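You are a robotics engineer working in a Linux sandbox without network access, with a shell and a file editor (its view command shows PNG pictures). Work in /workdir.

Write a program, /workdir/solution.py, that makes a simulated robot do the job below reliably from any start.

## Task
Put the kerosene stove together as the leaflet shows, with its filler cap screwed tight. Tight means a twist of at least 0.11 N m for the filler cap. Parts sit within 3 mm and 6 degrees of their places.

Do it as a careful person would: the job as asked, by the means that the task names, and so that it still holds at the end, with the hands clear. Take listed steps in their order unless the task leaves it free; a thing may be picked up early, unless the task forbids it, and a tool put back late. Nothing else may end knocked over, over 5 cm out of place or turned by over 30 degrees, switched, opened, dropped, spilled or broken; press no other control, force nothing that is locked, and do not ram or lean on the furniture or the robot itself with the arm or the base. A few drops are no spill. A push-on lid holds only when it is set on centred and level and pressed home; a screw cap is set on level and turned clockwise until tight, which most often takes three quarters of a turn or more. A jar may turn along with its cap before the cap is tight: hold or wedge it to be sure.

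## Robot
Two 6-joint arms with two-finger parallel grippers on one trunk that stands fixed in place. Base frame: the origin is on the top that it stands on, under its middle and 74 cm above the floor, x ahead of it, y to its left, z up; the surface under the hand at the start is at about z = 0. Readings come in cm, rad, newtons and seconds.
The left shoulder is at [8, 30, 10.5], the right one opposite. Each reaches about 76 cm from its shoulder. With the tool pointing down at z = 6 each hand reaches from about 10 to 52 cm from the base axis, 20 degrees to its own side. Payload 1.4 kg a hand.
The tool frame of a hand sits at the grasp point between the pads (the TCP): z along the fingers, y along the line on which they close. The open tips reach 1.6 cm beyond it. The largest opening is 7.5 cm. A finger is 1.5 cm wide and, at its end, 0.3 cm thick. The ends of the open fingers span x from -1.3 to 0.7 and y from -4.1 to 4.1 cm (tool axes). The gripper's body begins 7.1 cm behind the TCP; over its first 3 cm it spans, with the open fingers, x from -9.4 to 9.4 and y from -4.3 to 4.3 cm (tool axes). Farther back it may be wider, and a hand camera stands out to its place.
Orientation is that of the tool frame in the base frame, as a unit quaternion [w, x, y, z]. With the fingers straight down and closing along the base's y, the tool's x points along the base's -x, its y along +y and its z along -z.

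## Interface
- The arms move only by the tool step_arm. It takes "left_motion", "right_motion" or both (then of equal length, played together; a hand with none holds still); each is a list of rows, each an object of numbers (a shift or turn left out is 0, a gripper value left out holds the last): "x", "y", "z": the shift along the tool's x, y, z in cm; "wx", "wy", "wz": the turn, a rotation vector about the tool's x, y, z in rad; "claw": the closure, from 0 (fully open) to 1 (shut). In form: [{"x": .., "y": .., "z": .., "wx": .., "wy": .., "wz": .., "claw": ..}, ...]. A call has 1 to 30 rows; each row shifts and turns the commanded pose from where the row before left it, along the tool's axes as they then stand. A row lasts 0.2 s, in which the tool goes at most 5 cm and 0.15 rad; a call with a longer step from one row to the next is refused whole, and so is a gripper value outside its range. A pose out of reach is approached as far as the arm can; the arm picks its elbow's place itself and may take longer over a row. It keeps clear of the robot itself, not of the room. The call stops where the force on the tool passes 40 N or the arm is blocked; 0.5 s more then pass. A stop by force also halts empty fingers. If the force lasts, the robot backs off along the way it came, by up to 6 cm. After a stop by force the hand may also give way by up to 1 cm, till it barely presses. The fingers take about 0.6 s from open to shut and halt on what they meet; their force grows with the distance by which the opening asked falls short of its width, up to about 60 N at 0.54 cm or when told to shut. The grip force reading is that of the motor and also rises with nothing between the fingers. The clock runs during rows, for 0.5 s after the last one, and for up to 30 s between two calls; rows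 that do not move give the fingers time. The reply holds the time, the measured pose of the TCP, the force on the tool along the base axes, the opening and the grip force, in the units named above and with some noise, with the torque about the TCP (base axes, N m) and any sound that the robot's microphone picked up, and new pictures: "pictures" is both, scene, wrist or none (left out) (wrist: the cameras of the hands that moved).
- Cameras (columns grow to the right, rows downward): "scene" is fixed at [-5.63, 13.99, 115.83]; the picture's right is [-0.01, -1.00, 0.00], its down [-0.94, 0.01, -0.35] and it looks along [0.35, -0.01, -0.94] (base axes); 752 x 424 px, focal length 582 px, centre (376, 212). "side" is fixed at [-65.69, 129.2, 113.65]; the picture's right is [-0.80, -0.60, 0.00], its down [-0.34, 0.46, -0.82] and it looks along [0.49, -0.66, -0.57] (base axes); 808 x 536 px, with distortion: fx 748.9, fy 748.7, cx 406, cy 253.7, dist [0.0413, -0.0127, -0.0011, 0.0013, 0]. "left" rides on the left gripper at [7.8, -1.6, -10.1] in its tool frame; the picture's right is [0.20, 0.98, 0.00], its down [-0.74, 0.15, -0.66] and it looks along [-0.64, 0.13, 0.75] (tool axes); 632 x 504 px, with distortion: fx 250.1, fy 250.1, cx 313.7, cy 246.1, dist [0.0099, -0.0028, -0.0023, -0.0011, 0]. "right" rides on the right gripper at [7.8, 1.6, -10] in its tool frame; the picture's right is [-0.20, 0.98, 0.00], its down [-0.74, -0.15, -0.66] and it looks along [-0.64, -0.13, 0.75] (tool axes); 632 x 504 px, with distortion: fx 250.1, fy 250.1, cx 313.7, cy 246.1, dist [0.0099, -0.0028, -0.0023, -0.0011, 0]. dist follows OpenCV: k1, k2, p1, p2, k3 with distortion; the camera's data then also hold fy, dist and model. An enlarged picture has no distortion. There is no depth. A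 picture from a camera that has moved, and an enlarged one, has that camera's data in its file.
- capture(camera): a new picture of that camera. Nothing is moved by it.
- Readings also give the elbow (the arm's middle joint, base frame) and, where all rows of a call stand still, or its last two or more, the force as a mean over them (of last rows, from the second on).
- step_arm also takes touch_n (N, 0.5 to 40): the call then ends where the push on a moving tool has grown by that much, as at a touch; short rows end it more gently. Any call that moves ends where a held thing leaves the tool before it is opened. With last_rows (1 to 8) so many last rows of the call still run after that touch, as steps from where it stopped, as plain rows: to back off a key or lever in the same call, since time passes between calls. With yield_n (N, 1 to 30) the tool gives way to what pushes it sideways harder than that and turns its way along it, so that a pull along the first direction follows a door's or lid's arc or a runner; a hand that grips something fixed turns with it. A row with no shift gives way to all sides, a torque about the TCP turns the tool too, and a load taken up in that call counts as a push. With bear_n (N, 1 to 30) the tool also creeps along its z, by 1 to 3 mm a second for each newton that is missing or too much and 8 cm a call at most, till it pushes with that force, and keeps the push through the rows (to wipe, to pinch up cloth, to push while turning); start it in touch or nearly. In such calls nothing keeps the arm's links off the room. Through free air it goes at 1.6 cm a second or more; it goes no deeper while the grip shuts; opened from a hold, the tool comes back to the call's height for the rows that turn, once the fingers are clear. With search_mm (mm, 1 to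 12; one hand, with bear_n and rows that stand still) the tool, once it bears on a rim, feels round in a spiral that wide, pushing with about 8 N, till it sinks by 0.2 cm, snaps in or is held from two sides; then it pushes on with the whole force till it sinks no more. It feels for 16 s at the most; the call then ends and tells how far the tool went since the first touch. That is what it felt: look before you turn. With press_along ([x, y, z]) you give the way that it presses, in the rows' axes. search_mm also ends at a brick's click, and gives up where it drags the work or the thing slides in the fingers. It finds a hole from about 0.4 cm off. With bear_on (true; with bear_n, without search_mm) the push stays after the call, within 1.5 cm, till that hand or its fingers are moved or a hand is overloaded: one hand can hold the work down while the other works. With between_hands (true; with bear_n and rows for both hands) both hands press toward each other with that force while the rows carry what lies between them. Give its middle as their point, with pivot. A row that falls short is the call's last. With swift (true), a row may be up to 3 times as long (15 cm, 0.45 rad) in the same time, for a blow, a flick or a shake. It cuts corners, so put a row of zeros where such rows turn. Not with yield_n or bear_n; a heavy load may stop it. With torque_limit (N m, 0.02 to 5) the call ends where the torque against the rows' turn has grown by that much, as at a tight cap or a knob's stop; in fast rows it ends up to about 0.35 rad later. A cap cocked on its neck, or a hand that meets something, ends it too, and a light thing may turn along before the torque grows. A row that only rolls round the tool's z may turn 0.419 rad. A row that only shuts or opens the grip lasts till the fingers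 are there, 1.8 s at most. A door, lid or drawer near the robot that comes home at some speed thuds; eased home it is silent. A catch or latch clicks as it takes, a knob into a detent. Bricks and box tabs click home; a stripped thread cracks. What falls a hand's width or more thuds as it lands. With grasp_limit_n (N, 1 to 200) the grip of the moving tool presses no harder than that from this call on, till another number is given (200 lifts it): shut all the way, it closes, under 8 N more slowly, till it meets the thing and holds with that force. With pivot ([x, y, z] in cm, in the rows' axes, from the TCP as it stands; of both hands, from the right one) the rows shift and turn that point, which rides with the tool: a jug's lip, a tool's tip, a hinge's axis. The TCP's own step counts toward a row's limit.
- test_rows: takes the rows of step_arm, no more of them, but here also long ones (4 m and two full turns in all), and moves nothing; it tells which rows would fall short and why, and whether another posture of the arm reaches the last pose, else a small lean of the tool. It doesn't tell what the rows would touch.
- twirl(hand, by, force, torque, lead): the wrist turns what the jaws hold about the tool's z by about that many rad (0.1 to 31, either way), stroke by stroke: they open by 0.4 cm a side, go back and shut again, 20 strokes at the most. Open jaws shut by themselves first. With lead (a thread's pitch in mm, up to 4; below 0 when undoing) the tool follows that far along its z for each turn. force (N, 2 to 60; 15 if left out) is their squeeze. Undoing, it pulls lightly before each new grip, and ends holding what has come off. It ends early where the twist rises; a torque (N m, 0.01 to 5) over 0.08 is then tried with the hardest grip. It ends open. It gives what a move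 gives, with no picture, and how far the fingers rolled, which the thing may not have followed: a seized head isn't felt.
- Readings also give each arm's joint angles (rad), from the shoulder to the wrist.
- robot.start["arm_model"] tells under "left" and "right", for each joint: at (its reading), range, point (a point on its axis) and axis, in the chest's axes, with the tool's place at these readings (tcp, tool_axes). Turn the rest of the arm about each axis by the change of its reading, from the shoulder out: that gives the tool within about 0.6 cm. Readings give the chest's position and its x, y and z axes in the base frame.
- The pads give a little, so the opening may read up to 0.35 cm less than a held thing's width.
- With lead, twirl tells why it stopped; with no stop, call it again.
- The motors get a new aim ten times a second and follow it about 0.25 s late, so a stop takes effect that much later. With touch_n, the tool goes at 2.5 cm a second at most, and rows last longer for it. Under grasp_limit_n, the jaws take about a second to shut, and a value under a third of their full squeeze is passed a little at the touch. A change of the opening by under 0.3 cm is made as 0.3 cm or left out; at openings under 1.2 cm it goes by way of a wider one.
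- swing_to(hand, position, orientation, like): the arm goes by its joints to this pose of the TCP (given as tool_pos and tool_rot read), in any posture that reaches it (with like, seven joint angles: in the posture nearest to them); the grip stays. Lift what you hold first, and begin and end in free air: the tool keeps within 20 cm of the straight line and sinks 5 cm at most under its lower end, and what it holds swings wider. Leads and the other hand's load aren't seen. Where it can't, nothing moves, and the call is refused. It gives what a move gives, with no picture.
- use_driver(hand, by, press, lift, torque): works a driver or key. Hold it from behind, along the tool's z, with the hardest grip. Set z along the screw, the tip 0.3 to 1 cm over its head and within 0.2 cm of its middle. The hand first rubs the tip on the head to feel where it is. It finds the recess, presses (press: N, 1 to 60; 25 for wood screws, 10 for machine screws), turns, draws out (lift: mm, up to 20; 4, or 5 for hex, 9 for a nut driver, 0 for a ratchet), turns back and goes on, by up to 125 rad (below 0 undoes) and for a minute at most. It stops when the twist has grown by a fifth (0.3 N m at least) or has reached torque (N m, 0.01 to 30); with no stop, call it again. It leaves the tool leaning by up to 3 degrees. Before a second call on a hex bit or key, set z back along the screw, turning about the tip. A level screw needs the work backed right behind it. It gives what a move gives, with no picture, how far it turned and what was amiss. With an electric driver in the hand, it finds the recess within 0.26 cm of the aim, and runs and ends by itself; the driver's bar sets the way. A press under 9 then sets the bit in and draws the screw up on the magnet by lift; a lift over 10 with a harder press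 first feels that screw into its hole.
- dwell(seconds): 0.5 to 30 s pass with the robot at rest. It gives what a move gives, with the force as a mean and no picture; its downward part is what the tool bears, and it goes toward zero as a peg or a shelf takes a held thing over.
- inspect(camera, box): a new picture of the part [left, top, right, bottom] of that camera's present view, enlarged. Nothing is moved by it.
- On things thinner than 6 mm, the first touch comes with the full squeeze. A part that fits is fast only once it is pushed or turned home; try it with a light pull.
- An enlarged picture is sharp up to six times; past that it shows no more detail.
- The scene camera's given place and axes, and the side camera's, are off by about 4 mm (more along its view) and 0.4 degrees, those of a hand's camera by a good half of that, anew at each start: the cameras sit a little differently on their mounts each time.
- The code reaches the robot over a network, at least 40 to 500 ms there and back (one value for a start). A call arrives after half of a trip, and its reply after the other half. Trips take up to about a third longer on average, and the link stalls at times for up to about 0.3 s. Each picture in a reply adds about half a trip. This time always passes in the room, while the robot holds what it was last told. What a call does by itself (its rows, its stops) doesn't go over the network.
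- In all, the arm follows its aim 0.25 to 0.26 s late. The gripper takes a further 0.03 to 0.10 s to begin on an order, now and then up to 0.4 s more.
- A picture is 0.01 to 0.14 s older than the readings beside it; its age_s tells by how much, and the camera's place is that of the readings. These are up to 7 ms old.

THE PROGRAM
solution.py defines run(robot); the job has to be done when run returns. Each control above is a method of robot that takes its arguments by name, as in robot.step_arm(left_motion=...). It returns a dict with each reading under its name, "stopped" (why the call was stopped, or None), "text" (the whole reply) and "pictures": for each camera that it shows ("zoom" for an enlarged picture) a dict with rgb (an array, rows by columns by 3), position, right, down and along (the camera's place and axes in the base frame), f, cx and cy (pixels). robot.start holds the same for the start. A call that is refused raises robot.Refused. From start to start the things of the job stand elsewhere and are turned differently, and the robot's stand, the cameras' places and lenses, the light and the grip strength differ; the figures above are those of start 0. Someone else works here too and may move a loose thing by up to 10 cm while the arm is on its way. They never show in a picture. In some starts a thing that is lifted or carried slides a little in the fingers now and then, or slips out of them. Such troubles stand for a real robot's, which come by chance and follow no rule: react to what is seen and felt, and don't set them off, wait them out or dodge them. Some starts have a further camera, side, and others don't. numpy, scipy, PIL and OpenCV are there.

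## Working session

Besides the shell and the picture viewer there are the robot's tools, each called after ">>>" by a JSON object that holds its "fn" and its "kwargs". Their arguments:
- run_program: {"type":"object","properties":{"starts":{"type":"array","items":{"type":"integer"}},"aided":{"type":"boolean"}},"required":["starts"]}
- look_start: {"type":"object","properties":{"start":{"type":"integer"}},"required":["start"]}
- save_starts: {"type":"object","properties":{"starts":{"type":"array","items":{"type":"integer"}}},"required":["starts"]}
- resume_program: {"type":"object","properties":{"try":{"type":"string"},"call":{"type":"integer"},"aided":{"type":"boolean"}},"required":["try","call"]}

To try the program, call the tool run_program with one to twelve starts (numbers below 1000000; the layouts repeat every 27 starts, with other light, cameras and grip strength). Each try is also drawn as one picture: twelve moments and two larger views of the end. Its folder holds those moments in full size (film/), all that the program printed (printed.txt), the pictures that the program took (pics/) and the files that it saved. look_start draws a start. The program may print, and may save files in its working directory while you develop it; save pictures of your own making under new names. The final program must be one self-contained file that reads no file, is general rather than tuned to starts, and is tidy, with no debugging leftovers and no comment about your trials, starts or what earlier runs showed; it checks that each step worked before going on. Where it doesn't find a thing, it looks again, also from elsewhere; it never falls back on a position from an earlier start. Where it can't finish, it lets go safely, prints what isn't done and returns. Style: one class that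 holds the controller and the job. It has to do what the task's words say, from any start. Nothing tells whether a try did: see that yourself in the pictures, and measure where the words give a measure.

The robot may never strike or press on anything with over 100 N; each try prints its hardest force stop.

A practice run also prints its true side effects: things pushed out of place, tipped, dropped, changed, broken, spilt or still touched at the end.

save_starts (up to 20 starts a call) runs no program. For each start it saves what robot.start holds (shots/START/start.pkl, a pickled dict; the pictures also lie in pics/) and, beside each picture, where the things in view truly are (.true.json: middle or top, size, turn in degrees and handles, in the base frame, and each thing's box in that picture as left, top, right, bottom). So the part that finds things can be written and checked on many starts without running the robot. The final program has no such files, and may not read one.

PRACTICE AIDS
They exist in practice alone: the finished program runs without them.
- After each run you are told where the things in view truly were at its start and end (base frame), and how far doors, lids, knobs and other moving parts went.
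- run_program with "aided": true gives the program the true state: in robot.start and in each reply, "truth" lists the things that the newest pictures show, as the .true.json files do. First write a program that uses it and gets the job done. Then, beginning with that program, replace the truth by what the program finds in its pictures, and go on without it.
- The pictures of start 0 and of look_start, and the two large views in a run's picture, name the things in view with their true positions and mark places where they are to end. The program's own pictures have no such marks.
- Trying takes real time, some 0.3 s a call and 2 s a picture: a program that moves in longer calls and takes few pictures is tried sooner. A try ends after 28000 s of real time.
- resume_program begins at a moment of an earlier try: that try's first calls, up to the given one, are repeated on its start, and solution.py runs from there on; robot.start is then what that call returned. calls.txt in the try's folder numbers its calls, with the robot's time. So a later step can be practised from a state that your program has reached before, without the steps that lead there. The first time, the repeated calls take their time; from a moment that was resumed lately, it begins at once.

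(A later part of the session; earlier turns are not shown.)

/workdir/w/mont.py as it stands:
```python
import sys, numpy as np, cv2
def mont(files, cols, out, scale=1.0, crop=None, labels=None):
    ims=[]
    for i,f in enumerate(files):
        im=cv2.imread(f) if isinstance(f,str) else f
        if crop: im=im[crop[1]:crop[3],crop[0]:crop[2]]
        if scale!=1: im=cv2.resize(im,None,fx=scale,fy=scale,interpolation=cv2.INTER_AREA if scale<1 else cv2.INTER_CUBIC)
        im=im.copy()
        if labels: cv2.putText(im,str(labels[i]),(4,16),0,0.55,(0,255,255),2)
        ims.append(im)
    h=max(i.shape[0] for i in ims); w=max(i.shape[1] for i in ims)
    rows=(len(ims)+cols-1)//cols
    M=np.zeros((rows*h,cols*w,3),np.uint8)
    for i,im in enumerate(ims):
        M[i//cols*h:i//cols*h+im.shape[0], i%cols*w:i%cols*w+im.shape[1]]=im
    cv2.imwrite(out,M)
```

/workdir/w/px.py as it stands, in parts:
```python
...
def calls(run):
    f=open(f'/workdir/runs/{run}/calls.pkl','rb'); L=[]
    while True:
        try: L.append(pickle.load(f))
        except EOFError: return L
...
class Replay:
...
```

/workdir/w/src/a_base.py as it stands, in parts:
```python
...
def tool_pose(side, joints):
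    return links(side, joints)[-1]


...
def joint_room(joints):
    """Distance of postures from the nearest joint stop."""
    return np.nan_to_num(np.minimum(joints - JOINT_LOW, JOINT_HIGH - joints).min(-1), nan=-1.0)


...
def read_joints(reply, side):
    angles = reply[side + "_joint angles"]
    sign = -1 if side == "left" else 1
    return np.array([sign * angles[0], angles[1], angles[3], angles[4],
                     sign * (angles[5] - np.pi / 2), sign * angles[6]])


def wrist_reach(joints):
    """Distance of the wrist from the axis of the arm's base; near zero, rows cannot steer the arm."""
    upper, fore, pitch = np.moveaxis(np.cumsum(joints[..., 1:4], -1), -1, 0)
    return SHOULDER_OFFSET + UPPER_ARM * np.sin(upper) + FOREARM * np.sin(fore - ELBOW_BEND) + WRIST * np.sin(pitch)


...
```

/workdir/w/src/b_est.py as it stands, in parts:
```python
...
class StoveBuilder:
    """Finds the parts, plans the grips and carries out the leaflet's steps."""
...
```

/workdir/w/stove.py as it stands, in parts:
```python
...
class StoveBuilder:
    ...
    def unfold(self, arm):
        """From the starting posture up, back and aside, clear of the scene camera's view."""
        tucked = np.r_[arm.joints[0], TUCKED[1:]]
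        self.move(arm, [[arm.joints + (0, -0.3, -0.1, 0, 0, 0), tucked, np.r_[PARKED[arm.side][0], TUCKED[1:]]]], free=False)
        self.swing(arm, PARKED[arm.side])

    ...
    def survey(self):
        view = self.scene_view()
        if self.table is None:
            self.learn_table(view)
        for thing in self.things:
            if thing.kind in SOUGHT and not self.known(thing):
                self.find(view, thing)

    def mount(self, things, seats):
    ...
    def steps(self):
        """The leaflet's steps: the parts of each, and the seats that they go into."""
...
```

```bash
cd /workdir; cut -c1-330 runs/011_start3/log.txt; ls runs/011_start3; ls runs/011_start3/film
```

```text
[14] ===== cap left 2.85 tilt 0 t 15.9
[16] fingers 0.94 4.59 [-0.05 -0.    0.02  2.54 -1.69 -1.87]
[16]   see tank True share 0.74 shown 0.96 sur 7 [ -0.59   0.3    0.1  -14.17  -6.18 -17.61]
[18] fingers 0.75 2.85 [-0.03 -0.02 -0.01  0.44 -0.14 -0.38]
[18]   see tank False share 0.74 shown 0.97 sur 60 [-0.19  0.27 -0.21  6.71 -6.1   2.85]
[18]   see spreader True share 0.75 shown 1.00 sur 15 [ 0.06  0.16 -0.05 -8.44 -3.28  3.89]
[20] fingers 0.56 1.69 [ 0.   -0.01 -0.01  0.19  0.19 -0.26]
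[20]   see tank False share 0.67 shown 0.98 sur 49 [ 0.2  -0.15 -0.12  2.54 10.06  7.83]
[20]   see leg rack False share 0.52 shown 0.53 sur 36 [ -0.23  -0.02  -0.14   0.94 -13.13   3.91]
[20] errors [-2.42 -5.22  0.7  -3.64 -0.67 -0.91  0.74  0.97  4.49  0.14  0.21  0.02] [ 0.03 -0.01 -0.02  1.31  1.51  2.94]
[20] ===== cap left 2.23 tilt 0 t 43.4
[22]   see cap True share 0.67 shown 1.00 sur 10 [ 0.02 -0.14  0.    4.57 -0.7   2.74]
[22]   see cap True share 0.80 shown 1.00 sur 2 [ 0.01  0.01 -0.01 -0.05 -0.3   0.8 ]
[23]   miss [-0.02 -0.01 -0.02 -0.54  0.22  0.28]
[24] width 3.08 56.2 astray [ 0.02  0.01  0.02  0.08  0.58 -0.28]
[28]   see tank True share 0.79 shown 0.48 sur 22 [ 0.08  0.11 -0.05 -3.43  4.2   1.89]
[28]   see cap True share 0.74 shown 0.57 sur 1 [ 0.06 -0.01 -0.   -0.14 -0.21  0.39]
[30]   see tank True share 0.72 shown 0.21 sur 8 [ 0.01 -0.01 -0.02  0.81  1.1   0.42]
[30]   see cap True share 0.88 shown 0.65 sur 3 [ 0.1  -0.08 -0.   -0.24 -0.19  0.59]
[30]   miss [ 0.03 -0.14 -0.01  2.39 -1.86 -0.28]
[31]   miss [-0.03 -0.06  0.04  0.62 -1.72  0.17]
[32]   miss [ 0.05 -0.05  0.14 -0.01  1.31  0.8 ]
[33]   miss [ 0.03  0.03 -0.03 -0.54  0.02 -0.41]
[34] dip [ 0.01  0.   -0.06 -0.36 -0.22 -3.49] F [-1.0, -0.2, 6.2]
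[35] t_finger_force: 13.6
left_joint angles: [0.592, -0.028, 0.0, 1.897, 1.34, 1.597, -2.051]
left_elbow: [7.1, 29.29, 36.9]
right_tool_pos: [-19.28, -55.69, 23.83]
right_tool_rot: [0.099, 0.89, 0.372, -0.243]
right_force: [2.8, 1.9, -3.0]
right_wrist_torque: [0.0, -0.02, 0.0]
right_grip_width: 7.5
right_finger_force: 0.0
right_joint angles: [-2.346, 0.096, 0.0, 1.306, 1.21, 1.578, 0.003]
right_elbow: [2.81, -33.31, 36.81]
chest position: [-0.01, 0.01, 10.51]
chest axes: [[1.0, 0.0, 0.0], [0.0, 1.0, 0.0], [0.0, 0.0, 1.0]]
fingers rolled: 0.052
strokes: 3
stopped: the arm has no room for the strokes the arm has no room for the strokes [-0.13 -0.2   1.74  3.71  1.93 -5.22]
[36] nger_force: 15.1
left_joint angles: [0.6, -0.023, 0.0, 1.899, 1.344, 1.606, -2.049]
left_elbow: [7.21, 29.19, 36.9]
right_tool_pos: [-19.28, -55.69, 23.83]
right_tool_rot: [0.099, 0.89, 0.372, -0.243]
right_force: [2.1, 1.9, -2.9]
right_wrist_torque: [-0.01, -0.03, -0.01]
right_grip_width: 7.5
right_finger_force: 0.1
right_joint angles: [-2.346, 0.096, 0.0, 1.306, 1.21, 1.578, 0.003]
right_elbow: [2.81, -33.31, 36.81]
chest position: [-0.01, 0.01, 10.51]
chest axes: [[1.0, 0.0, 0.0], [0.0, 1.0, 0.0], [0.0, 0.0, 1.0]]
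fingers rolled: 0.052
strokes: 3
stopped: the arm has no room for the strokes the arm has no room for the strokes [-0.25 -0.25  1.81  5.08  2.08 -3.7 ]
[40]   see cap True share 0.87 shown 1.00 sur 11 [ 0.13 -0.2   0.   -0.1  -0.35  6.5 ]
[40] seated [ 0.13 -0.21 -0.    0.03 -0.12  5.99]
[40] ===== wick tube left 2.2 tilt 0.5 t 125.2
[42]   see wick rack True share 0.62 shown 0.77 sur 5 [ 0.02  0.02 -0.1  -1.51  0.29  0.11]
[42]   see wick tube True share 0.72 shown 0.74 sur 0 [ 0.03  0.01 -0.   -0.06 -0.06 -0.02]
[43]   miss [ 0.05  0.06 -0.   -0.7   2.47 -0.96]
[44]   miss [-0.05  0.03  0.03 -0.36 -0.12  0.23]
[45] width 1.06 56.0 astray [ 0.03 -0.03 -0.05 -0.07 -0.37 -0.23]
[48]   see tank True share 0.83 shown 0.44 sur 20 [-0.12  0.01  0.03  3.75 -2.41 -0.37]
[48]   see wick tube True share 0.76 shown 0.50 sur 6 [-0.19  0.17 -0.04 -1.53 -1.61  0.67]
[50]   see tank True share 0.55 shown 0.40 sur 16 [-0.08  0.03 -0.01  1.58 -0.54  0.44]
[50]   see wick tube True share 0.56 shown 0.52 sur 1 [-0.03  0.06  0.01 -0.24 -0.36 -0.3 ]
[50]   miss [ 0.06  0.11 -0.01 -0.04  0.11 -1.66]
[51] dip [-0.01 -0.09  0.06  0.54  1.17 -4.79] F [-1.4, 0.8, 2.0]
[53]   see tank True share 0.59 shown 0.40 sur 9 [-0.07  0.05  0.01 -0.44 -0.18 -0.44]
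[53]   see wick tube True share 0.60 shown 0.52 sur 0 [-0.01  0.01  0.   -0.02 -0.16 -0.08]
[53]   miss [-0.01 -0.1   0.06  2.11  0.96  2.1 ]
[54]   miss [-0.03  0.02  0.05 -0.56  0.41 -0.46]
[55]   miss [-0.1  -0.02  0.04  0.53 -1.15 -0.09]
[56]   miss [-0.03 -0.01 -0.08 -0.08 -0.01 -0.32]
[57] dip [-0.08 -0.18 -0.12  0.61 -0.34 -5.4 ] F [-0.5, 0.8, 1.1]
[59]   see tank True share 0.58 shown 0.41 sur 9 [-0.07  0.02 -0.    0.61 -0.72 -0.12]
[59]   see wick tube True share 0.55 shown 0.52 sur 0 [-0.    0.01  0.   -0.13 -0.09 -0.01]
[59]   miss [-0.09 -0.2  -0.17  1.59 -0.63  2.75]
[60]   miss [ 0.    0.03 -0.22 -2.57  0.9  -3.05]
[61]   miss [-0.03 -0.07 -0.2   0.95 -0.26 -0.87]
[62]   miss [-0.04 -0.07 -0.19  0.92 -0.34 -0.86]
[63]   miss [-0.04 -0.07 -0.19  0.93 -0.33 -0.86]
[65] dip [-0.    0.05 -0.17 -3.12  0.89 -2.14] F [4.4, -1.9, 2.5]
[66] down [ 0.04  0.13 -0.04 -4.02  0.94  0.96] F [5.0, -2.9, 3.1]
[69]   see wick tube True share 0.57 shown 0.66 sur 0 [-0.02  0.02 -0.   -0.26  0.02 -1.04]
[69] seated [-0.02  0.02  0.   -0.08 -0.   -0.99]
[69] ===== wick tube left 2.36 tilt 0.5 t 166.9
[71]   see wick rack True share 0.59 shown 0.83 sur 18 [-0.02  0.06 -0.13 -1.51 -1.1   1.95]
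[71]   see wick tube True share 0.66 shown 0.74 sur 0 [ 0.02  0.02 -0.    0.09 -0.24 -0.03]
[72]   miss [ 0.02  0.01  0.03 -0.59 -0.4  -0.98]
[73] width 1.06 55.7 astray [-0.02  0.02 -0.02  0.37 -0.7   0.92]
[76]   see tank True share 0.83 shown 0.53 sur 6 [-0.04  0.01  0.02  1.02 -1.5   0.09]
[76]   see wick tube True share 0.71 shown 0.51 sur 4 [-0.11  0.15 -0.01 -1.37 -1.12  0.75]
[78]   see tank True share 0.65 shown 0.45 sur 14 [-0.07  0.05  0.01  0.06 -1.07 -1.15]
[78]   see wick tube True share 0.66 shown 0.54 sur 2 [ 0.04  0.06  0.05 -0.22  0.17 -0.26]
[78]   miss [ 0.03  0.03 -0.04  0.49  1.08 -3.28]
[79]   miss [-0.07  0.    0.15 -0.27 -0.08 -0.35]
[80] dip [-0.11 -0.13  0.17 -1.36  0.68 -4.27] F [-0.9, 0.0, 1.2]
[81] down [ 0.01  0.04  0.04 -2.42  0.79 -0.2 ] F [3.2, -1.4, 2.7]
[84]   see wick tube True share 0.60 shown 0.66 sur 0 [ 0.02 -0.03  0.   -0.09 -0.28 -1.17]
[84] seated [ 0.03 -0.03 -0.   -0.04 -0.1  -1.13]
[84] ===== wick tube left 2.39 tilt 0.5 t 190.8
[86]   see wick rack True share 0.62 shown 0.82 sur 12 [-0.07  0.02 -0.07 -1.04 -2.17  2.24]
[86]   see wick tube True share 0.70 shown 0.74 sur 0 [ 0.    0.02 -0.   -0.04 -0.02 -0.03]
[87]   miss [ 0.08 -0.    0.03 -0.52  2.9  -2.68]
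[88]   miss [-0.17 -0.03  0.03  0.72 -1.36  2.34]
[89]   miss [-0.09  0.01  0.04  0.12 -0.12  2.39]
[90]   miss [-0.07  0.02  0.04  0.26 -0.45  1.48]
[91]   miss [-0.06  0.02  0.04  0.07  0.    0.93]
[92] width 1.06 56.0 astray [ 0.02 -0.04 -0.06 -0.46  0.07 -0.8 ]
[95]   see tank True share 0.81 shown 0.40 sur 4 [-0.05  0.02  0.03  0.32 -1.46 -0.76]
[95]   see wick tube True share 0.84 shown 0.50 sur 7 [-0.19  0.17 -0.05 -1.68 -1.61  0.88]
[97]   see tank True share 0.62 shown 0.36 sur 8 [-0.01  0.01  0.01  0.9   0.57  0.8 ]
[97]   see wick tube True share 0.73 shown 0.51 sur 1 [ 0.04 -0.04  0.01  0.34  0.23  0.45]
[97]   miss [ 0.02 -0.    0.    0.47 -0.75 -4.15]
[98]   miss [ 0.07 -0.13 -0.25  1.47 -0.25  1.46]
[99]   miss [ 0.04 -0.11 -0.24  1.23 -1.51  1.21]
[100]   miss [ 0.09 -0.09 -0.07  0.9   0.19  0.46]
[101]   miss [ 0.08 -0.08 -0.04  0.42  0.09  0.79]
[102] dip [ 0.07 -0.21 -0.35 -0.61 -0.28 -3.08] F [-4.2, 0.3, 0.1]
[103] down [ 0.02  0.11 -0.05 -1.63 -0.1   1.63] F [1.3, 1.1, 1.3]
[106]   see wick tube True share 0.63 shown 0.66 sur 1 [-0.07 -0.02  0.   -0.13  0.14 -1.71]
[106] seated [-0.07 -0.02  0.   -0.07  0.04 -1.56]
[106] ===== drum left 2.22 tilt 0.65 t 224.7
[108]   see wick rack True share 0.57 shown 0.74 sur 21 [ 0.11  0.01 -0.06 -2.53  3.09  0.39]
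[108]   see drum True share 0.72 shown 0.71 sur 31 [ 0.06  0.11 -0.18  0.67  0.69 -1.98]
[109]   miss [-0.01  0.01  0.    1.18 -1.2  -0.08]
[110]   miss [-0.    0.04  0.03  0.8  -0.95 -0.24]
[111] width 0.28 56.1 astray [ 0.02  0.01 -0.05 -0.74  0.54  0.87]
TROUBLE the left arm stopped: stopped in row 5 (left hand): the held thing left the tool; the commanded pose is now the measured one
cpu 14.220224865
calls.pkl
calls.txt
film
film.png
log.txt
pics
printed.txt
solution.py
00_0s.png
01_14s.png
02_22s.png
03_50s.png
04_63s.png
05_96s.png
06_132s.png
07_151s.png
08_172s.png
09_202s.png
10_225s.png
11_238s.png
```

View /workdir/runs/011_start3/film.png

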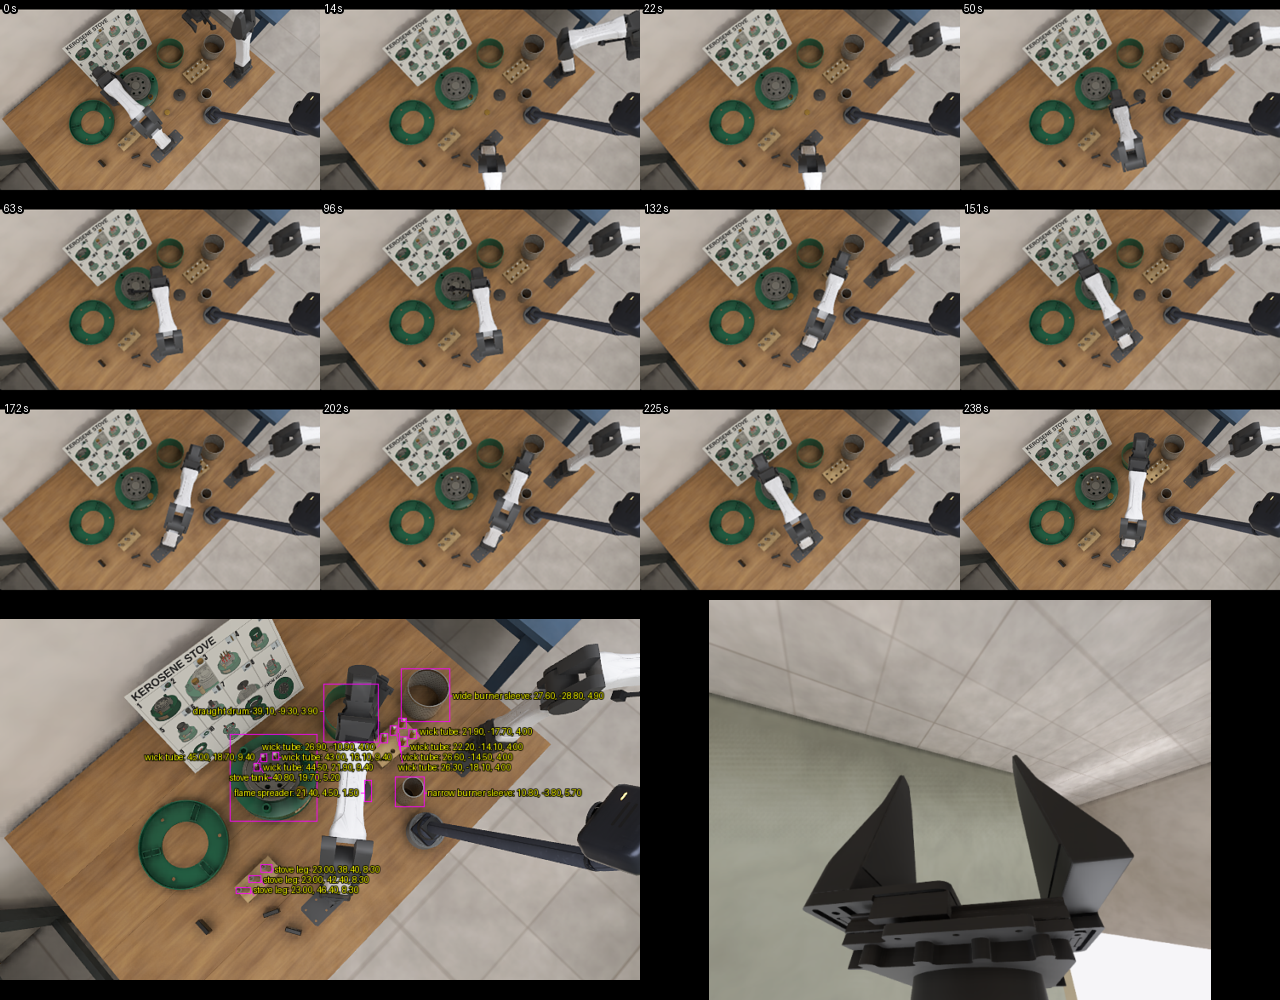

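```bash
cd /workdir; grep -v "wick\|joint\|elbow\|right_\|left_\|chest" runs/011_start5/log.txt | cut -c1-230 | awk '/===== drum/{p=1} p||NR<45' 
```

```text
[14] ===== cap right 2.94 tilt 0 t 15.0
[16] fingers 0.92 8.19 [ 0.07  0.01 -0.02  4.41 -0.05 -3.93]
[16]   see tank True share 0.81 shown 0.97 sur 1 [-0.17  0.06  0.   -8.07 -4.94  1.9 ]
[18] fingers 0.83 2.85 [ 0.03 -0.02  0.01  0.44  0.15 -0.47]
[18]   see tank True share 0.78 shown 0.96 sur 6 [-0.11  0.06 -0.   -2.   -0.4   1.04]
[20] fingers 0.52 2.53 [-0.   -0.01  0.01  0.21 -0.25 -0.21]
[20]   see tank True share 0.73 shown 0.95 sur 6 [ 0.09 -0.11  0.03  1.82  0.79 -2.59]
[20] errors [ 0.16 -0.77  0.44  1.84  1.09 -0.68 -0.05  0.62  2.29  0.25  0.08  0.14] [-0.04  0.05  0.04  0.35  0.57  5.52]
[20] ===== cap right 2.21 tilt 0 t 34.7
[22]   see spreader True share 0.82 shown 0.75 sur 5 [ 0.08  0.02 -0.01 -0.75  2.34 -0.88]
[22]   see support False share 0.47 shown 1.00 sur 20 [ 0.04 -0.1  -0.    0.47  2.34  4.24]
[22]   see cap True share 0.58 shown 1.00 sur 0 [ 0.01  0.01  0.01 -0.19  0.22  0.25]
[23]   miss [-0.   -0.03  0.01 -1.23  0.08  0.15]
[24]   miss [-0.   -0.07 -0.04 -0.58  0.18  0.32]
[25] width 3.08 59.4 astray [-0.01 -0.07  0.04  0.61  0.03 -0.32]
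[28]   see tank True share 0.78 shown 0.45 sur 4 [-0.01  0.    0.02  0.18 -1.    1.61]
[28]   see cap True share 0.49 shown 0.58 sur 2 [ 0.03  0.13  0.01 -0.86 -0.03  0.02]
[30]   see tank True share 0.76 shown 0.46 sur 3 [ 0.    0.    0.02 -0.62 -0.5   0.29]
[30]   see cap True share 0.51 shown 0.64 sur 1 [-0.01  0.   -0.   -0.28  0.15  0.55]
[30]   miss [ 0.05 -0.01  0.04 -0.53  0.93  0.06]
[31] dip [ 0.02 -0.12 -0.02  0.49 -0.5  -0.4 ] F [-1.0, -1.3, 0.3]
[32] t_finger_force: 0.0
fingers rolled: 0.052
strokes: 3
stopped: the arm has no room for the strokes the arm has no room for the strokes [ 0.09 -0.38  3.51  1.12  3.75  2.71]
[33] _finger_force: 0.1
fingers rolled: 0.052
strokes: 3
stopped: the arm has no room for the strokes the arm has no room for the strokes [ 0.1  -0.55  3.72  2.39  8.39  8.72]
[37]   see cap True share 0.86 shown 1.00 sur 9 [-0.12  0.09  0.01 -1.13  0.81  5.47]
[37] seated [-0.15  0.06 -0.   -0.35  0.22  4.85]
[40]   miss [ 0.01  0.   -0.01 -0.19  1.02 -0.2 ]
[41]   miss [-0.05  0.   -0.04  0.21 -0.93  0.53]
[42] width 1.06 59.9 astray [ 0.04 -0.04  0.02 -1.04 -0.3  -0.19]
[45]   see tank True share 0.84 shown 0.61 sur 1 [-0.01 -0.02  0.02  0.16 -0.22 -0.31]
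[47]   see tank True share 0.66 shown 0.42 sur 5 [ 0.01 -0.03  0.01  0.46  0.15  0.54]
[47]   miss [-0.04 -0.03  0.03  0.3  -0.97 -0.54]
[48]   miss [ 0.   -0.02 -0.09  0.52 -0.16  0.34]
[49]   miss [-0.01 -0.01 -0.17  0.06 -0.61  0.27]
[50]   miss [ 0.02 -0.   -0.24 -0.06 -0.14  0.28]
[51] dip [ 0.01  0.03 -0.24 -1.63 -0.43  0.14] F [3.2, 0.5, 1.1]
[52] down [ 0.02  0.08 -0.06 -2.13  0.01  0.29] F [4.7, 0.2, 5.3]
[55] seated [ 0.03  0.02 -0.   -0.04 -0.02 -0.77]
[58]   miss [ 0.02  0.01 -0.03 -1.41 -0.44 -0.09]
[89] ===== drum right 1.8 tilt 0.35 t 181.4
[91]   see drum True share 0.76 shown 0.84 sur 16 [ 0.01  0.12 -0.01 -0.24 -1.17 -3.02]
[91]   see drum True share 0.77 shown 0.85 sur 2 [ 0.    0.04 -0.04  0.07 -0.09 -0.1 ]
[92]   miss [-0.02 -0.03 -0.    0.81  0.3   0.63]
[93] width 0.18 60.1 astray [ 0.02 -0.03 -0.01 -1.02  0.09 -0.31]
[96]   see tank True share 0.76 shown 0.36 sur 1 [-0.   -0.02  0.01  0.62  0.47 -0.05]
[96]   see drum True share 0.80 shown 0.59 sur 1 [ 0.01 -0.   -0.37 -2.85 -0.71  0.43]
[98]   see tank True share 0.67 shown 0.33 sur 1 [-0.01  0.02 -0.01 -0.17  0.01  0.38]
[98]   see drum True share 0.78 shown 0.56 sur 0 [ 0.    0.    0.   -0.02  0.09  0.  ]
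[98]   miss [-0.04 -0.2   0.04  4.78 -0.67  1.91]
[99]   miss [-0.01 -0.06  0.03  1.17 -0.06  0.93]
[100]   miss [-0.01  0.03 -0.09 -0.01  0.16 -1.02]
[101] dip [ 0.08 -0.12 -0.02  0.25  0.86  0.54] F [-0.1, 0.1, 0.6]
[102] down [-0.01  0.04 -0.02 -0.61 -0.67  0.7 ] F [2.5, -0.2, 1.8]
[105]   see drum True share 0.73 shown 0.66 sur 5 [ 0.04 -0.04 -0.    1.99  0.53 -1.36]
[105] seated [ 0.03 -0.   -0.01  0.54  0.12 -1.75]
[105] ===== wide sleeve right 2.56 tilt 0.65 t 200.5
[107]   see wide sleeve True share 0.82 shown 0.79 sur 19 [-0.14  0.05 -0.01 -0.09 -3.87  4.41]
[107]   see wide sleeve True share 0.84 shown 0.76 sur 2 [-0.01  0.04 -0.   -0.01 -0.13  0.04]
[108]   miss [ 0.07  0.04  0.02 -0.57  1.7  -2.4 ]
[109]   miss [0.01 0.01 0.02 0.09 0.12 1.4 ]
[110]   miss [-0.01 -0.    0.02  0.62 -0.56  2.2 ]
[111]   miss [ 0.04  0.03  0.02 -0.14  0.57 -0.99]
[112] width 0.32 60.0 astray [ 0.    0.04 -0.02  1.07  0.02  0.43]
[115]   see tank False share 0.30 shown 0.02 sur 1 [-0.02 -0.01  0.01  0.51 -0.81 -0.2 ]
[115] PARENT NOT SEEN
[115]   see wide sleeve True share 0.85 shown 0.70 sur 6 [-0.04 -0.13  0.67 -0.31  3.44  1.04]
[117]   see tank True share 0.74 shown 0.10 sur 1 [-0.02 -0.03  0.01  1.11 -0.7  -0.76]
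[117]   see wide sleeve True share 0.88 shown 0.61 sur 1 [-0.   -0.01 -0.06  0.08 -0.2  -0.06]
[117]   miss [ 0.09 -0.11  0.04  2.93  1.84 -0.39]
[118]   miss [ 0.05 -0.18  0.03  2.5   0.66  2.77]
[119]   miss [ 0.01 -0.11  0.02  1.9  -0.35  1.13]
[120]   miss [ 0.02 -0.06  0.01  1.39 -0.58  0.12]
[121]   miss [ 0.02 -0.03  0.21  0.22  0.95 -0.33]
[122] dip [ 0.   -0.08  0.24 -0.34  0.29 -1.67] F [0.9, -2.3, 0.7]
[123] down [ 0.01  0.09 -0.03 -0.53 -0.27  0.91] F [2.4, 1.8, 1.9]
[126]   see wide sleeve True share 0.80 shown 0.72 sur 2 [ 0.04 -0.   -0.    0.98  0.72 -1.55]
[126] seated [ 0.02  0.01 -0.01  0.34  0.14 -1.42]
[126] ===== narrow sleeve right 2.33 tilt 0.65 t 227.0
[128]   see narrow sleeve True share 0.71 shown 0.82 sur 16 [ 0.03  0.05  0.07  1.49 -0.93 -2.16]
[128]   see narrow sleeve True share 0.72 shown 0.82 sur 3 [ 0.02  0.02 -0.03  0.39  0.18 -0.21]
[129]   miss [-0.01  0.14  0.   -3.   -0.6  -1.49]
[130]   miss [-0.01  0.08  0.01 -1.91  0.24  0.54]
[131]   miss [ 0.01 -0.02 -0.01  0.99  0.92  0.85]
[132] width 5.46 59.8 astray [ 0.02 -0.02  0.01 -1.59 -0.05  0.14]
[135] PARENT NOT SEEN
[135]   see narrow sleeve True share 0.82 shown 0.76 sur 5 [ 0.05  0.07 -0.06  0.16  1.37  0.72]
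[137]   see tank True share 0.89 shown 0.08 sur 1 [-0.01 -0.02 -0.01  0.98 -0.24 -0.24]
[137]   see narrow sleeve True share 0.90 shown 0.51 sur 0 [ 0.    0.   -0.    0.01 -0.03  0.08]
[137]   miss [ 0.02 -0.07 -0.    2.27  0.64 -0.97]
[138]   miss [ 0.02 -0.13  0.02  0.71  0.04  2.49]
[139] dip [ 0.05 -0.29  0.02  0.67  0.06  2.47] F [-0.6, 0.7, 1.1]
[140] down [-0.04  0.09 -0.02 -1.26 -0.43  0.49] F [2.4, 0.8, 1.5]
[143]   see narrow sleeve True share 0.82 shown 0.75 sur 1 [-0.02  0.01 -0.    0.85  0.51 -0.47]
[143] seated [-0.03  0.03 -0.    0.25  0.14 -0.73]
[143] ===== spreader right 2.89 tilt 0.5 t 249.4
[145]   see support True share 0.55 shown 0.67 sur 8 [ 0.1  -0.08 -0.    2.    1.63  3.34]
[145]   see spreader True share 0.82 shown 1.00 sur 22 [ 0.03  0.06  0.01 -0.76 -1.66 -0.95]
[146]   miss [-0.01 -0.01  0.01  0.27 -1.16 -2.63]
[147]   miss [-0.   -0.01 -0.01  0.27 -1.09 -2.65]
[148]   miss [-0.01 -0.01 -0.01  0.28 -1.11 -2.66]
[149]   miss [-0.01 -0.01 -0.    0.28 -1.13 -2.67]
[150]   miss [-0.01 -0.01 -0.    0.29 -1.14 -2.69]
[152] width 1.45 60.1 astray [ 0.01 -0.01 -0.    1.03 -1.17  2.51]
TROUBLE the right arm fell short
cpu 14.971200646
```

```bash
cd /workdir; cat > w/t24.py <<'EOF'
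import sys; sys.path.insert(0,'/workdir/w')
from dbg import *
run=sys.argv[1]; a,b=int(sys.argv[2]),int(sys.argv[3]); side=sys.argv[4]
L=calls(run)
for n in range(a,min(b+1,len(L))):
    name,k,r=L[n]
    kk={x:(len(v) if isinstance(v,list) and x.endswith('motion') else v) for x,v in k.items() if x not in('orientation',)}
    if side+'_tool_pos' in r:
        print(n,name,kk,'t',r['t'],'pos',r[side+'_tool_pos'],'q',read_joints(r,side),'F',r[side+'_force'],'T',r[side+'_wrist_torque'],'w',r[side+'_grip_width'],r[side+'_finger_force'],r['stopped'] or '')
    else: print(n,name,kk)
EOF
python3 w/t24.py 011_start3 33 38 left; python3 w/t24.py 011_start3 106 120 left;  python3 w/t24.py 011_start5 30 36 right; python3 w/t24.py 011_start5 143 160 right; grep -n "twirl" runs/011_start11/calls.txt; grep -n -A3 "fingers rolled" runs/011_start11/log.txt | cut -c1-200
```

```text
33 step_arm {'left_motion': 1} t 67.5 pos [31.09, 18.87, 12.36] q [-0.586 -0.017  1.85   1.351 -0.026  1.878] F [2.4, -0.5, -0.4] T [-0.03, 0.04, -0.01] w 3.08 55.5 
34 step_arm {'left_motion': 2} t 68.8 pos [31.07, 18.89, 11.64] q [-0.586 -0.014  1.878  1.323 -0.024  1.874] F [-1.0, -0.2, 6.2] T [0.04, 0.04, 0.01] w 3.05 55.7 
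35 twirl {'hand': 'left', 'by': 9, 'force': 15, 'torque': 0.2, 'lead': 2} t 96.2 pos [30.7, 18.66, 11.44] q [-0.592 -0.028  1.897  1.34  -0.026  2.051] F [1.5, 0.6, 1.0] T [-0.11, -0.04, 0.02] w 3.14 13.6 the arm has no room for the strokes
36 twirl {'hand': 'left', 'by': 9, 'force': 15, 'torque': 0.2, 'lead': 2} t 121.5 pos [30.58, 18.59, 11.29] q [-0.6   -0.023  1.899  1.344 -0.035  2.049] F [2.3, -0.3, 0.4] T [-0.04, 0.14, 0.01] w 3.16 15.1 the arm has no room for the strokes
37 step_arm {'left_motion': 1} t 122.6 pos [30.59, 18.55, 11.33] q [-0.602 -0.023  1.897  1.344 -0.035  2.049] F [0.2, 0.0, -0.4] T [-0.02, -0.04, 0.0] w 4.12 0.1 
38 step_arm {'left_motion': 3} t 124.1 pos [30.69, 18.55, 14.12] q [-0.6   -0.026  1.791  1.449 -0.035  2.051] F [-2.4, 2.3, -3.1] T [0.0, -0.07, -0.04] w 4.12 0.0 
106 capture {'camera': 'left'}
107 step_arm {'left_motion': 15} t 229.4 pos [35.82, -9.43, 10.67] q [-0.871  0.494  1.353  0.714  0.245  0.335] F [-3.4, 4.4, -1.3] T [0.1, 0.0, 0.01] w 2.46 0.1 
108 capture {'camera': 'left'}
109 step_arm {'left_motion': 5} t 232.1 pos [35.65, -9.05, 6.64] q [-0.862  0.513  1.475  0.593  0.265  0.356] F [-0.4, -1.0, 2.4] T [0.08, 0.06, 0.07] w 2.46 0.1 
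110 step_arm {'left_motion': 1} t 233.2 pos [35.69, -9.09, 6.66] q [-0.862  0.513  1.475  0.592  0.265  0.36 ] F [0.3, 0.2, 1.6] T [0.06, 0.01, 0.08] w 2.46 0.0 
111 step_arm {'left_motion': 1} t 234.5 pos [35.71, -9.13, 6.68] q [-0.862  0.513  1.475  0.59   0.269  0.363] F [-0.4, -0.7, 0.6] T [-0.06, 0.04, 0.05] w 0.28 56.1 
112 step_arm {'left_motion': 2} t 235.8 pos [35.25, -8.49, 7.46] q [-0.86   0.513  1.431  0.675  0.271  0.363] F [-1.6, 0.9, -4.1] T [-0.04, 0.07, 0.01] w 0.28 55.8 
113 step_arm {'left_motion': 16} t 238.2 pos [34.8, -7.54, 22.79] q [-0.852  0.192  1.422  0.663  0.279  0.361] F [0.1, 0.0, 1.1] T [-0.02, 0.02, 0.01] w 0.0 43.2 stopped in row 5 (left hand): the held thing left the tool; the commanded pose is now the measured one
30 inspect {'camera': 'right', 'box': [150, 94, 466, 346]}
31 step_arm {'right_motion': 2} t 51.1 pos [33.56, -14.99, 11.87] q [ 0.353  0.108  1.738  1.278 -0.012  1.698] F [-1.0, -1.3, 0.3] T [-0.11, 0.01, -0.06] w 3.08 59.9 
32 twirl {'hand': 'right', 'by': 9, 'force': 15, 'torque': 0.2, 'lead': 2} t 78.4 pos [33.58, -15.56, 11.28] q [ 0.344  0.07   1.806  1.274 -0.023  2.049] F [1.9, 1.4, 0.7] T [-0.06, -0.14, -0.02] w 3.13 16.4 the arm has no room for the strokes
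33 twirl {'hand': 'right', 'by': 9, 'force': 15, 'torque': 0.2, 'lead': 2} t 111.4 pos [33.49, -16.07, 10.64] q [ 0.326  0.073  1.827  1.265 -0.03   2.053] F [0.4, 3.1, 0.0] T [-0.11, -0.07, -0.04] w 3.03 12.4 the arm has no room for the strokes
34 step_arm {'right_motion': 1} t 112.5 pos [33.55, -16.16, 10.64] q [ 0.323  0.073  1.827  1.265 -0.03   2.053] F [1.1, 1.2, 0.1] T [-0.01, 0.02, -0.04] w 4.12 0.1 
35 step_arm {'right_motion': 3} t 113.7 pos [33.37, -16.13, 13.49] q [ 0.326  0.061  1.728  1.374 -0.03   2.051] F [-1.3, -0.4, -1.9] T [0.02, -0.03, -0.04] w 4.12 0.1 
36 swing_to {'hand': 'right', 'position': [33.34850820708512, -16.103648978697482, 13.462292325520668]} t 114.5 pos [33.37, -16.09, 13.47] q [ 0.326  0.061  1.728  1.372 -0.03   2.051] F [2.3, 0.3, 0.6] T [-0.01, 0.02, 0.03] w 4.12 0.1 
143 capture {'camera': 'right'}
144 step_arm {'right_motion': 16} t 253.7 pos [10.1, -15.86, 6.25] q [ 1.553 -0.539  2.459  1.192  0.483  1.562] F [1.7, -0.2, 1.3] T [-0.02, 0.1, 0.04] w 3.36 0.0 
145 capture {'camera': 'right'}
146 step_arm {'right_motion': 3} t 255.2 pos [10.26, -15.87, 3.77] q [ 1.543 -0.538  2.559  1.072  0.487  1.55 ] F [-1.0, 0.9, 1.2] T [-0.07, 0.06, 0.01] w 3.36 0.0 
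147 step_arm {'right_motion': 1} t 256.0 pos [10.27, -15.87, 3.77] q [ 1.543 -0.538  2.559  1.072  0.487  1.55 ] F [-0.3, -0.4, 1.4] T [-0.05, 0.05, 0.01] w 3.36 0.1 
148 step_arm {'right_motion': 1} t 256.8 pos [10.27, -15.87, 3.77] q [ 1.543 -0.538  2.559  1.072  0.487  1.55 ] F [-0.3, -0.6, 2.2] T [-0.01, 0.04, -0.01] w 3.36 0.1 
149 step_arm {'right_motion': 1} t 257.6 pos [10.27, -15.87, 3.77] q [ 1.543 -0.538  2.559  1.072  0.487  1.55 ] F [-0.5, -0.7, 2.4] T [-0.02, 0.05, 0.0] w 3.36 0.1 
150 step_arm {'right_motion': 1} t 258.4 pos [10.27, -15.87, 3.77] q [ 1.543 -0.538  2.559  1.072  0.487  1.55 ] F [0.1, 0.1, 1.3] T [-0.02, 0.03, 0.01] w 3.36 0.0 
151 step_arm {'right_motion': 1} t 259.2 pos [10.27, -15.87, 3.77] q [ 1.543 -0.538  2.559  1.072  0.487  1.55 ] F [-0.5, 0.3, 1.5] T [-0.01, 0.07, -0.05] w 3.36 0.0 
152 step_arm {'right_motion': 1} t 260.2 pos [10.28, -15.84, 3.73] q [ 1.543 -0.534  2.559  1.068  0.487  1.548] F [-0.1, -1.2, 2.0] T [-0.07, 0.03, -0.01] w 1.45 60.1 
153 step_arm {'right_motion': 3} t 261.5 pos [10.45, -15.31, 7.15] q [ 1.534 -0.604  2.457  1.173  0.488  1.538] F [0.4, -0.9, -3.8] T [0.05, 0.03, 0.07] w 1.45 60.1 
154 step_arm {'right_motion': 17} t 265.7 pos [34.16, -25.22, 25.06] q [ 0.113 -0.134  1.471  1.306 -0.119 -0.084] F [-3.3, 0.6, -4.2] T [0.05, 0.05, -0.02] w 1.45 59.9 
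31:31 91.5 s twirl
32:32 152.0 s twirl
34:fingers rolled: 0.052
35-strokes: 3
36-stopped: the arm has no room for the strokes the arm has no room for the strokes [-0.01 -0.    3.04  0.53  0.46 -2.06]
37-[32] 8
--
52:fingers rolled: 0.052
53-strokes: 3 None [-0.23 -0.03  3.68  7.77  5.94  5.04]
54-[36]   see cap True share 0.90 shown 1.00 sur 11 [ 0.16 -0.14 -0.    0.72 -0.05  6.45]
55-[36] seated [ 0.16 -0.11 -0.    0.13 -0.06  5.93]
```

```bash
cd /workdir; grep -v "wick\|joint\|elbow\|right_\|left_\|chest" runs/011_start11/log.txt | cut -c1-230 | awk '/===== drum/{p=1} p||NR<28' 
```

```text
[14] ===== cap left 2.84 tilt 0 t 15.2
[16] fingers 0.91 4.54 [-0.06 -0.02  0.02  1.48  1.04 -2.37]
[16]   see tank True share 0.69 shown 0.97 sur 6 [ 0.41 -0.1  -0.66 12.79 11.65  9.68]
[18] fingers 0.83 1.39 [-0.03 -0.02 -0.01  0.16 -0.03  0.04]
[18]   see tank True share 0.79 shown 0.93 sur 7 [-0.09 -0.03 -0.09  0.79 -0.4  -1.03]
[20] fingers 0.52 2.02 [ 0.01 -0.02 -0.02  0.13  0.05  0.26]
[20]   see tank True share 0.79 shown 0.96 sur 7 [-0.06  0.06 -0.07 -0.39 -2.1  -2.29]
[20] errors [ 0.   -0.49  0.99  3.76 -3.24 -6.46  0.02  0.49  2.18  0.21  0.06  0.03] [ 0.   -0.03 -0.04 -0.91 -0.28  2.29]
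[20] ===== cap left 2.09 tilt 0 t 39.2
[22]   see narrow sleeve False share 0.36 shown 0.61 sur 2 [-0.05 -0.03  0.04  1.27  0.3   0.82]
[22]   see cap True share 0.61 shown 1.00 sur 14 [-0.04  0.07 -0.01 -1.86 -2.98  1.14]
[22]   see cap True share 0.64 shown 1.00 sur 1 [ 0.01  0.01  0.   -0.15  0.14  0.55]
[23]   miss [ 0.   -0.05  0.02  0.47  0.53 -0.22]
[24] width 3.09 59.9 astray [-0.05  0.   -0.02  0.53  0.47  0.22]
[27]   see tank True share 0.75 shown 0.50 sur 5 [ 0.   -0.04 -0.    1.21  1.8   0.31]
[27]   see cap True share 0.80 shown 0.55 sur 3 [ 0.01 -0.01  0.   -0.04 -0.73  0.98]
[29]   see tank True share 0.66 shown 0.23 sur 2 [-0.02 -0.02  0.01  0.15  0.2   0.19]
[29]   see cap True share 0.81 shown 0.62 sur 1 [ 0.02 -0.01  0.    0.    0.3   0.43]
[29]   miss [-0.03  0.05 -0.01  0.1  -0.77  0.04]
[30] dip [-0.03 -0.    0.06  0.28  0.29 -3.08] F [-2.0, 0.2, 4.6]
[31] ger_force: 10.2
fingers rolled: 0.052
strokes: 3
stopped: the arm has no room for the strokes the arm has no room for the strokes [-0.01 -0.    3.04  0.53  0.46 -2.06]
[32] 8
fingers rolled: 0.052
strokes: 3 None [-0.23 -0.03  3.68  7.77  5.94  5.04]
[93] ===== drum left 2.18 tilt 0.65 t 237.4
[95]   see drum True share 0.65 shown 0.62 sur 38 [ 0.06  0.09  0.22 -1.71 -3.58 -3.94]
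[95]   see drum True share 0.64 shown 0.61 sur 4 [ 0.02  0.03 -0.05  0.38 -0.29 -0.25]
[96]   miss [ 0.03  0.05  0.06  0.85  1.24 -0.92]
[97]   miss [-0.02  0.03 -0.    0.78  0.33  1.25]
[98]   miss [-0.01  0.15 -0.05 -1.7   0.67  0.87]
[99]   miss [-0.08  0.07 -0.07 -0.38 -0.62 -0.73]
[100] width 0.24 60.0 astray [ 0.12  0.05 -0.    0.62 -0.7   0.44]
[103]   see tank True share 0.76 shown 0.03 sur 3 [-0.03  0.03  0.01 -1.67 -1.07 -1.13]
[103]   see drum True share 0.90 shown 0.46 sur 3 [ 0.09  0.05 -0.6  -5.19  1.87 -1.72]
[105]   see tank True share 0.79 shown 0.02 sur 1 [-0.01  0.01  0.   -0.5  -0.32 -0.27]
[105]   see drum True share 0.82 shown 0.46 sur 0 [-0.01 -0.01  0.01  0.11  0.   -0.01]
[105]   miss [-0.16 -0.17 -0.06  4.05 -4.05  1.36]
[106]   miss [-0.09 -0.19 -0.03  3.26 -1.77  2.66]
[107]   miss [-0.04 -0.18  0.02  3.16 -0.13  1.51]
[108]   miss [-0.08 -0.1   0.11  2.17 -0.71  1.34]
[109]   miss [-0.06 -0.09  0.11  1.72 -0.44  1.03]
[111] dip [-0.02 -0.01  0.06 -0.13  0.23 -3.09] F [1.1, -0.4, 0.5]
[112] down [ 0.03  0.1   0.01 -0.47  0.28  0.04] F [0.1, 0.1, -1.3]
[115]   see drum True share 0.68 shown 0.48 sur 1 [ 0.06 -0.    0.01  0.34  0.7  -1.43]
[115] seated [ 0.04 -0.01  0.    0.1   0.19 -1.13]
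[115] ===== wide sleeve right 3.77 tilt 0.85 t 264.0
[119] fingers 0.94 2.64 [ 0.04 -0.02 -0.01  0.42  1.3  -0.62]
[121] fingers 0.82 1.74 [ 0.03 -0.02  0.01  0.25  0.08 -0.13]
[123] fingers 0.63 1.88 [ 0.01 -0.02  0.01  0.21  0.02  0.17]
[123] errors [0.  0.  0.  0.  0.  0.  0.5 0.5 2.5 0.3 0.1 0.1] [ 0.04  0.03  0.02 -1.59  0.9   1.15]
[123] ===== wide sleeve right 3.07 tilt 0.85 t 285.2
[125]   see wide sleeve True share 0.56 shown 0.76 sur 16 [ -0.18   0.49   0.02   8.03  -6.45 -11.96]
[125]   see wide sleeve True share 0.57 shown 0.76 sur 0 [-0.01  0.01  0.01  0.11 -0.05 -0.06]
[126]   miss [ 0.01 -0.1  -0.06  0.69 -0.32  2.53]
[127]   miss [ 0.04  0.02 -0.04  0.02 -0.18  0.85]
[128] width 0.41 60.0 astray [ 0.01  0.03  0.05 -0.68 -0.17 -0.51]
[131] PARENT NOT SEEN
[131]   see wide sleeve True share 0.78 shown 0.69 sur 13 [-0.   -0.05  0.77 -5.81  0.87  1.04]
TROUBLE the right arm fell short
cpu 16.182653698
```

```bash
cd /workdir; python3 w/t24.py 011_start11 29 34 left; cat > w/rp.py <<'EOF'
"""replay a run through the current code; leaves b in the namespace"""
import sys,io,contextlib,traceback; sys.path.insert(0,'/workdir/w')
from dbg import *
def replay(run,stop=None,quiet=True,main=None):
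    b=StoveBuilder(Replay(run,stop))
    out=io.StringIO()
    with contextlib.redirect_stdout(out if quiet else sys.stdout):
        try:
            if main: main(b)
            else: b.build()
        except (End,Trouble) as e: b.end=e; b.tb=sys.exc_info()[2]
    b.out=out.getvalue()
    return b
def frames(b):
    tb=b.tb; F={}
    while tb: F[tb.tb_frame.f_code.co_name]=tb.tb_frame.f_locals; tb=tb.tb_next
    return F
EOF
cat > w/t25.py <<'EOF'
from rp import *
def main(b):
    for a in b.arms: b.unfold(a)
    b.survey()
    for k,(things,seats) in enumerate(b.steps()):
        things=list(things); n=len(things)
        while things and (k!=1 or len(things)>5):
            b.mount(things,seats)
for run in ('011_start5','011_start11'):
    b=replay(run,main=main); F=frames(b); print(b.end,list(F)); m=F['move']; print(m['way'][-6:]); print(m['arm'].joints, m['miss'],m['arm'].bias,m['arm'].lag)
EOF
cd w; python3 t25.py
```

```text
29 inspect {'camera': 'left', 'box': [159, 101, 475, 353]}
30 step_arm {'left_motion': 2} t 53.6 pos [24.47, 12.45, 12.17] q [-0.904 -0.143  1.969  1.271  0.042  1.726] F [-2.0, 0.2, 4.6] T [-0.31, -0.28, 0.02] w 3.06 60.2 
31 twirl {'hand': 'left', 'by': 9, 'force': 15, 'torque': 0.2, 'lead': 2} t 91.5 pos [24.42, 12.43, 11.74] q [-0.89  -0.192  2.026  1.262  0.042  2.037] F [2.5, -2.0, 1.7] T [-0.02, 0.06, 0.06] w 3.13 10.2 the arm has no room for the strokes
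32 twirl {'hand': 'left', 'by': 9, 'force': 15, 'torque': 0.2, 'lead': 2} t 152.0 pos [23.49, 11.73, 11.0] q [-0.944 -0.183  2.049  1.248  0.028  2.051] F [1.2, -1.8, 1.5] T [0.05, 0.01, 0.05] w 7.48 0.1 
33 step_arm {'left_motion': 1} t 153.1 pos [23.5, 11.75, 11.0] q [-0.942 -0.183  2.049  1.25   0.028  2.054] F [0.3, -0.2, 1.0] T [0.01, 0.0, 0.03] w 4.08 0.1 
34 step_arm {'left_motion': 3} t 154.4 pos [23.48, 11.92, 13.57] q [-0.939 -0.188  1.953  1.351  0.028  2.051] F [-0.1, 1.9, -0.6] T [-0.04, 0.0, -0.06] w 4.08 0.1 
the right arm fell short ['replay', 'main', 'mount', 'set_in', 'travel', 'move']
[[ 0.374 -0.372  1.607  1.319 -0.106  0.515]
 [ 0.317 -0.325  1.58   1.317 -0.092  0.372]
 [ 0.26  -0.279  1.552  1.314 -0.078  0.228]
 [ 0.202 -0.232  1.524  1.312 -0.064  0.083]
 [ 0.164 -0.201  1.505  1.31  -0.054 -0.014]
 [ 0.144 -0.185  1.495  1.31  -0.05  -0.062]]
[ 0.113 -0.134  1.471  1.306 -0.119 -0.084] [ 0.031 -0.05   0.024  0.004  0.069  0.021] [-0.003  0.023  0.    -0.012 -0.     0.014] [0.004 0.02  0.013 0.009 0.009 0.012]
the right arm fell short ['replay', 'main', 'mount', 'set_in', 'glide', 'move']
[[0.965 0.528 0.927 0.857 0.157 0.099]
 [0.965 0.496 1.041 0.775 0.157 0.099]
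 [0.965 0.474 1.138 0.699 0.157 0.099]
 [0.965 0.458 1.224 0.629 0.157 0.099]
 [0.965 0.451 1.277 0.584 0.157 0.099]
 [0.965 0.447 1.302 0.562 0.157 0.099]]
[0.965 0.374 1.264 0.579 0.183 0.08 ] [-0.     0.074  0.038 -0.017 -0.027  0.018] [-0.003  0.002 -0.008 -0.003 -0.007  0.002] [0.007 0.009 0.015 0.008 0.007 0.005]
```

```bash
cd /workdir/w; cat >> t25.py <<'EOF'
    if run=='011_start5':
        for q in m['way']: print(q, round(float(wrist_reach(q)),1), tool_pose('right',q)[:3,3], joint_room(q).round(2))
EOF
python3 t25.py | sed -n 9,28p; sed -n 150,160p ../runs/011_start5/calls.txt; cat ../runs/011_start5/printed.txt
```

```text
[ 1.534 -0.604  2.457  1.173  0.489  1.538] 13.1 [ 10.466 -15.313   7.153] 0.36
[ 1.462 -0.598  2.401  1.184  0.44   1.498] 13.5 [ 10.818 -14.651   8.458] 0.35
[ 1.31  -0.587  2.281  1.209  0.339  1.415] 14.2 [ 11.913 -13.412  11.415] 0.33
[ 1.151 -0.575  2.158  1.234  0.233  1.328] 14.6 [ 13.47  -12.48   14.746] 0.3
[ 1.001 -0.564  2.04   1.259  0.133  1.245] 14.6 [ 15.218 -12.037  18.116] 0.28
[ 0.856 -0.553  1.926  1.282  0.036  1.166] 14.4 [ 17.004 -12.076  21.497] 0.25
[ 0.713 -0.542  1.814  1.305 -0.059  1.088] 14.0 [ 18.708 -12.561  24.885] 0.23
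[ 0.619 -0.535  1.74   1.32  -0.122  1.036] 13.5 [ 19.748 -13.109  27.148] 0.22
[ 0.571 -0.532  1.703  1.327 -0.154  1.01 ] 13.3 [ 20.228 -13.444  28.28 ] 0.21
[ 0.543 -0.509  1.69   1.326 -0.147  0.94 ] 13.9 [ 21.113 -13.916  28.093] 0.21
[ 0.487 -0.463  1.662  1.324 -0.133  0.799] 15.1 [ 22.895 -15.004  27.714] 0.21
[ 0.431 -0.418  1.635  1.322 -0.12   0.658] 16.4 [ 24.681 -16.286  27.333] 0.21
[ 0.374 -0.372  1.607  1.319 -0.106  0.515] 17.7 [ 26.455 -17.763  26.956] 0.22
[ 0.317 -0.325  1.58   1.317 -0.092  0.372] 19.0 [ 28.198 -19.43   26.586] 0.22
[ 0.26  -0.279  1.552  1.314 -0.078  0.228] 20.3 [ 29.894 -21.282  26.226] 0.22
[ 0.202 -0.232  1.524  1.312 -0.064  0.083] 21.6 [ 31.524 -23.31   25.876] 0.22
[ 0.164 -0.201  1.505  1.31  -0.054 -0.014] 22.5 [ 32.567 -24.756  25.647] 0.23
[ 0.144 -0.185  1.495  1.31  -0.05  -0.062] 23.0 [ 33.073 -25.506  25.534] 0.23
the right arm fell short ['replay', 'main', 'mount', 'set_in', 'glide', 'move']
[[0.965 0.528 0.927 0.857 0.157 0.099]
150 258.4 s step_arm
151 259.2 s step_arm
152 260.2 s step_arm
153 261.5 s step_arm
154 265.7 s step_arm
TROUBLE the right arm fell short
```

```bash
cd /workdir; ls runs/011_start5/film; python3 - <<'EOF'
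import cv2,glob,numpy as np
a=cv2.imread('runs/011_start5/film.png'); b=cv2.imread('runs/011_start11/film.png')
cv2.imwrite('w/m0.png',np.vstack([a[600:],b[600:]]))
EOF
```

```text
00_0s.png
01_14s.png
02_27s.png
03_49s.png
04_111s.png
05_129s.png
06_145s.png
07_164s.png
08_185s.png
09_217s.png
10_244s.png
11_266s.png
```

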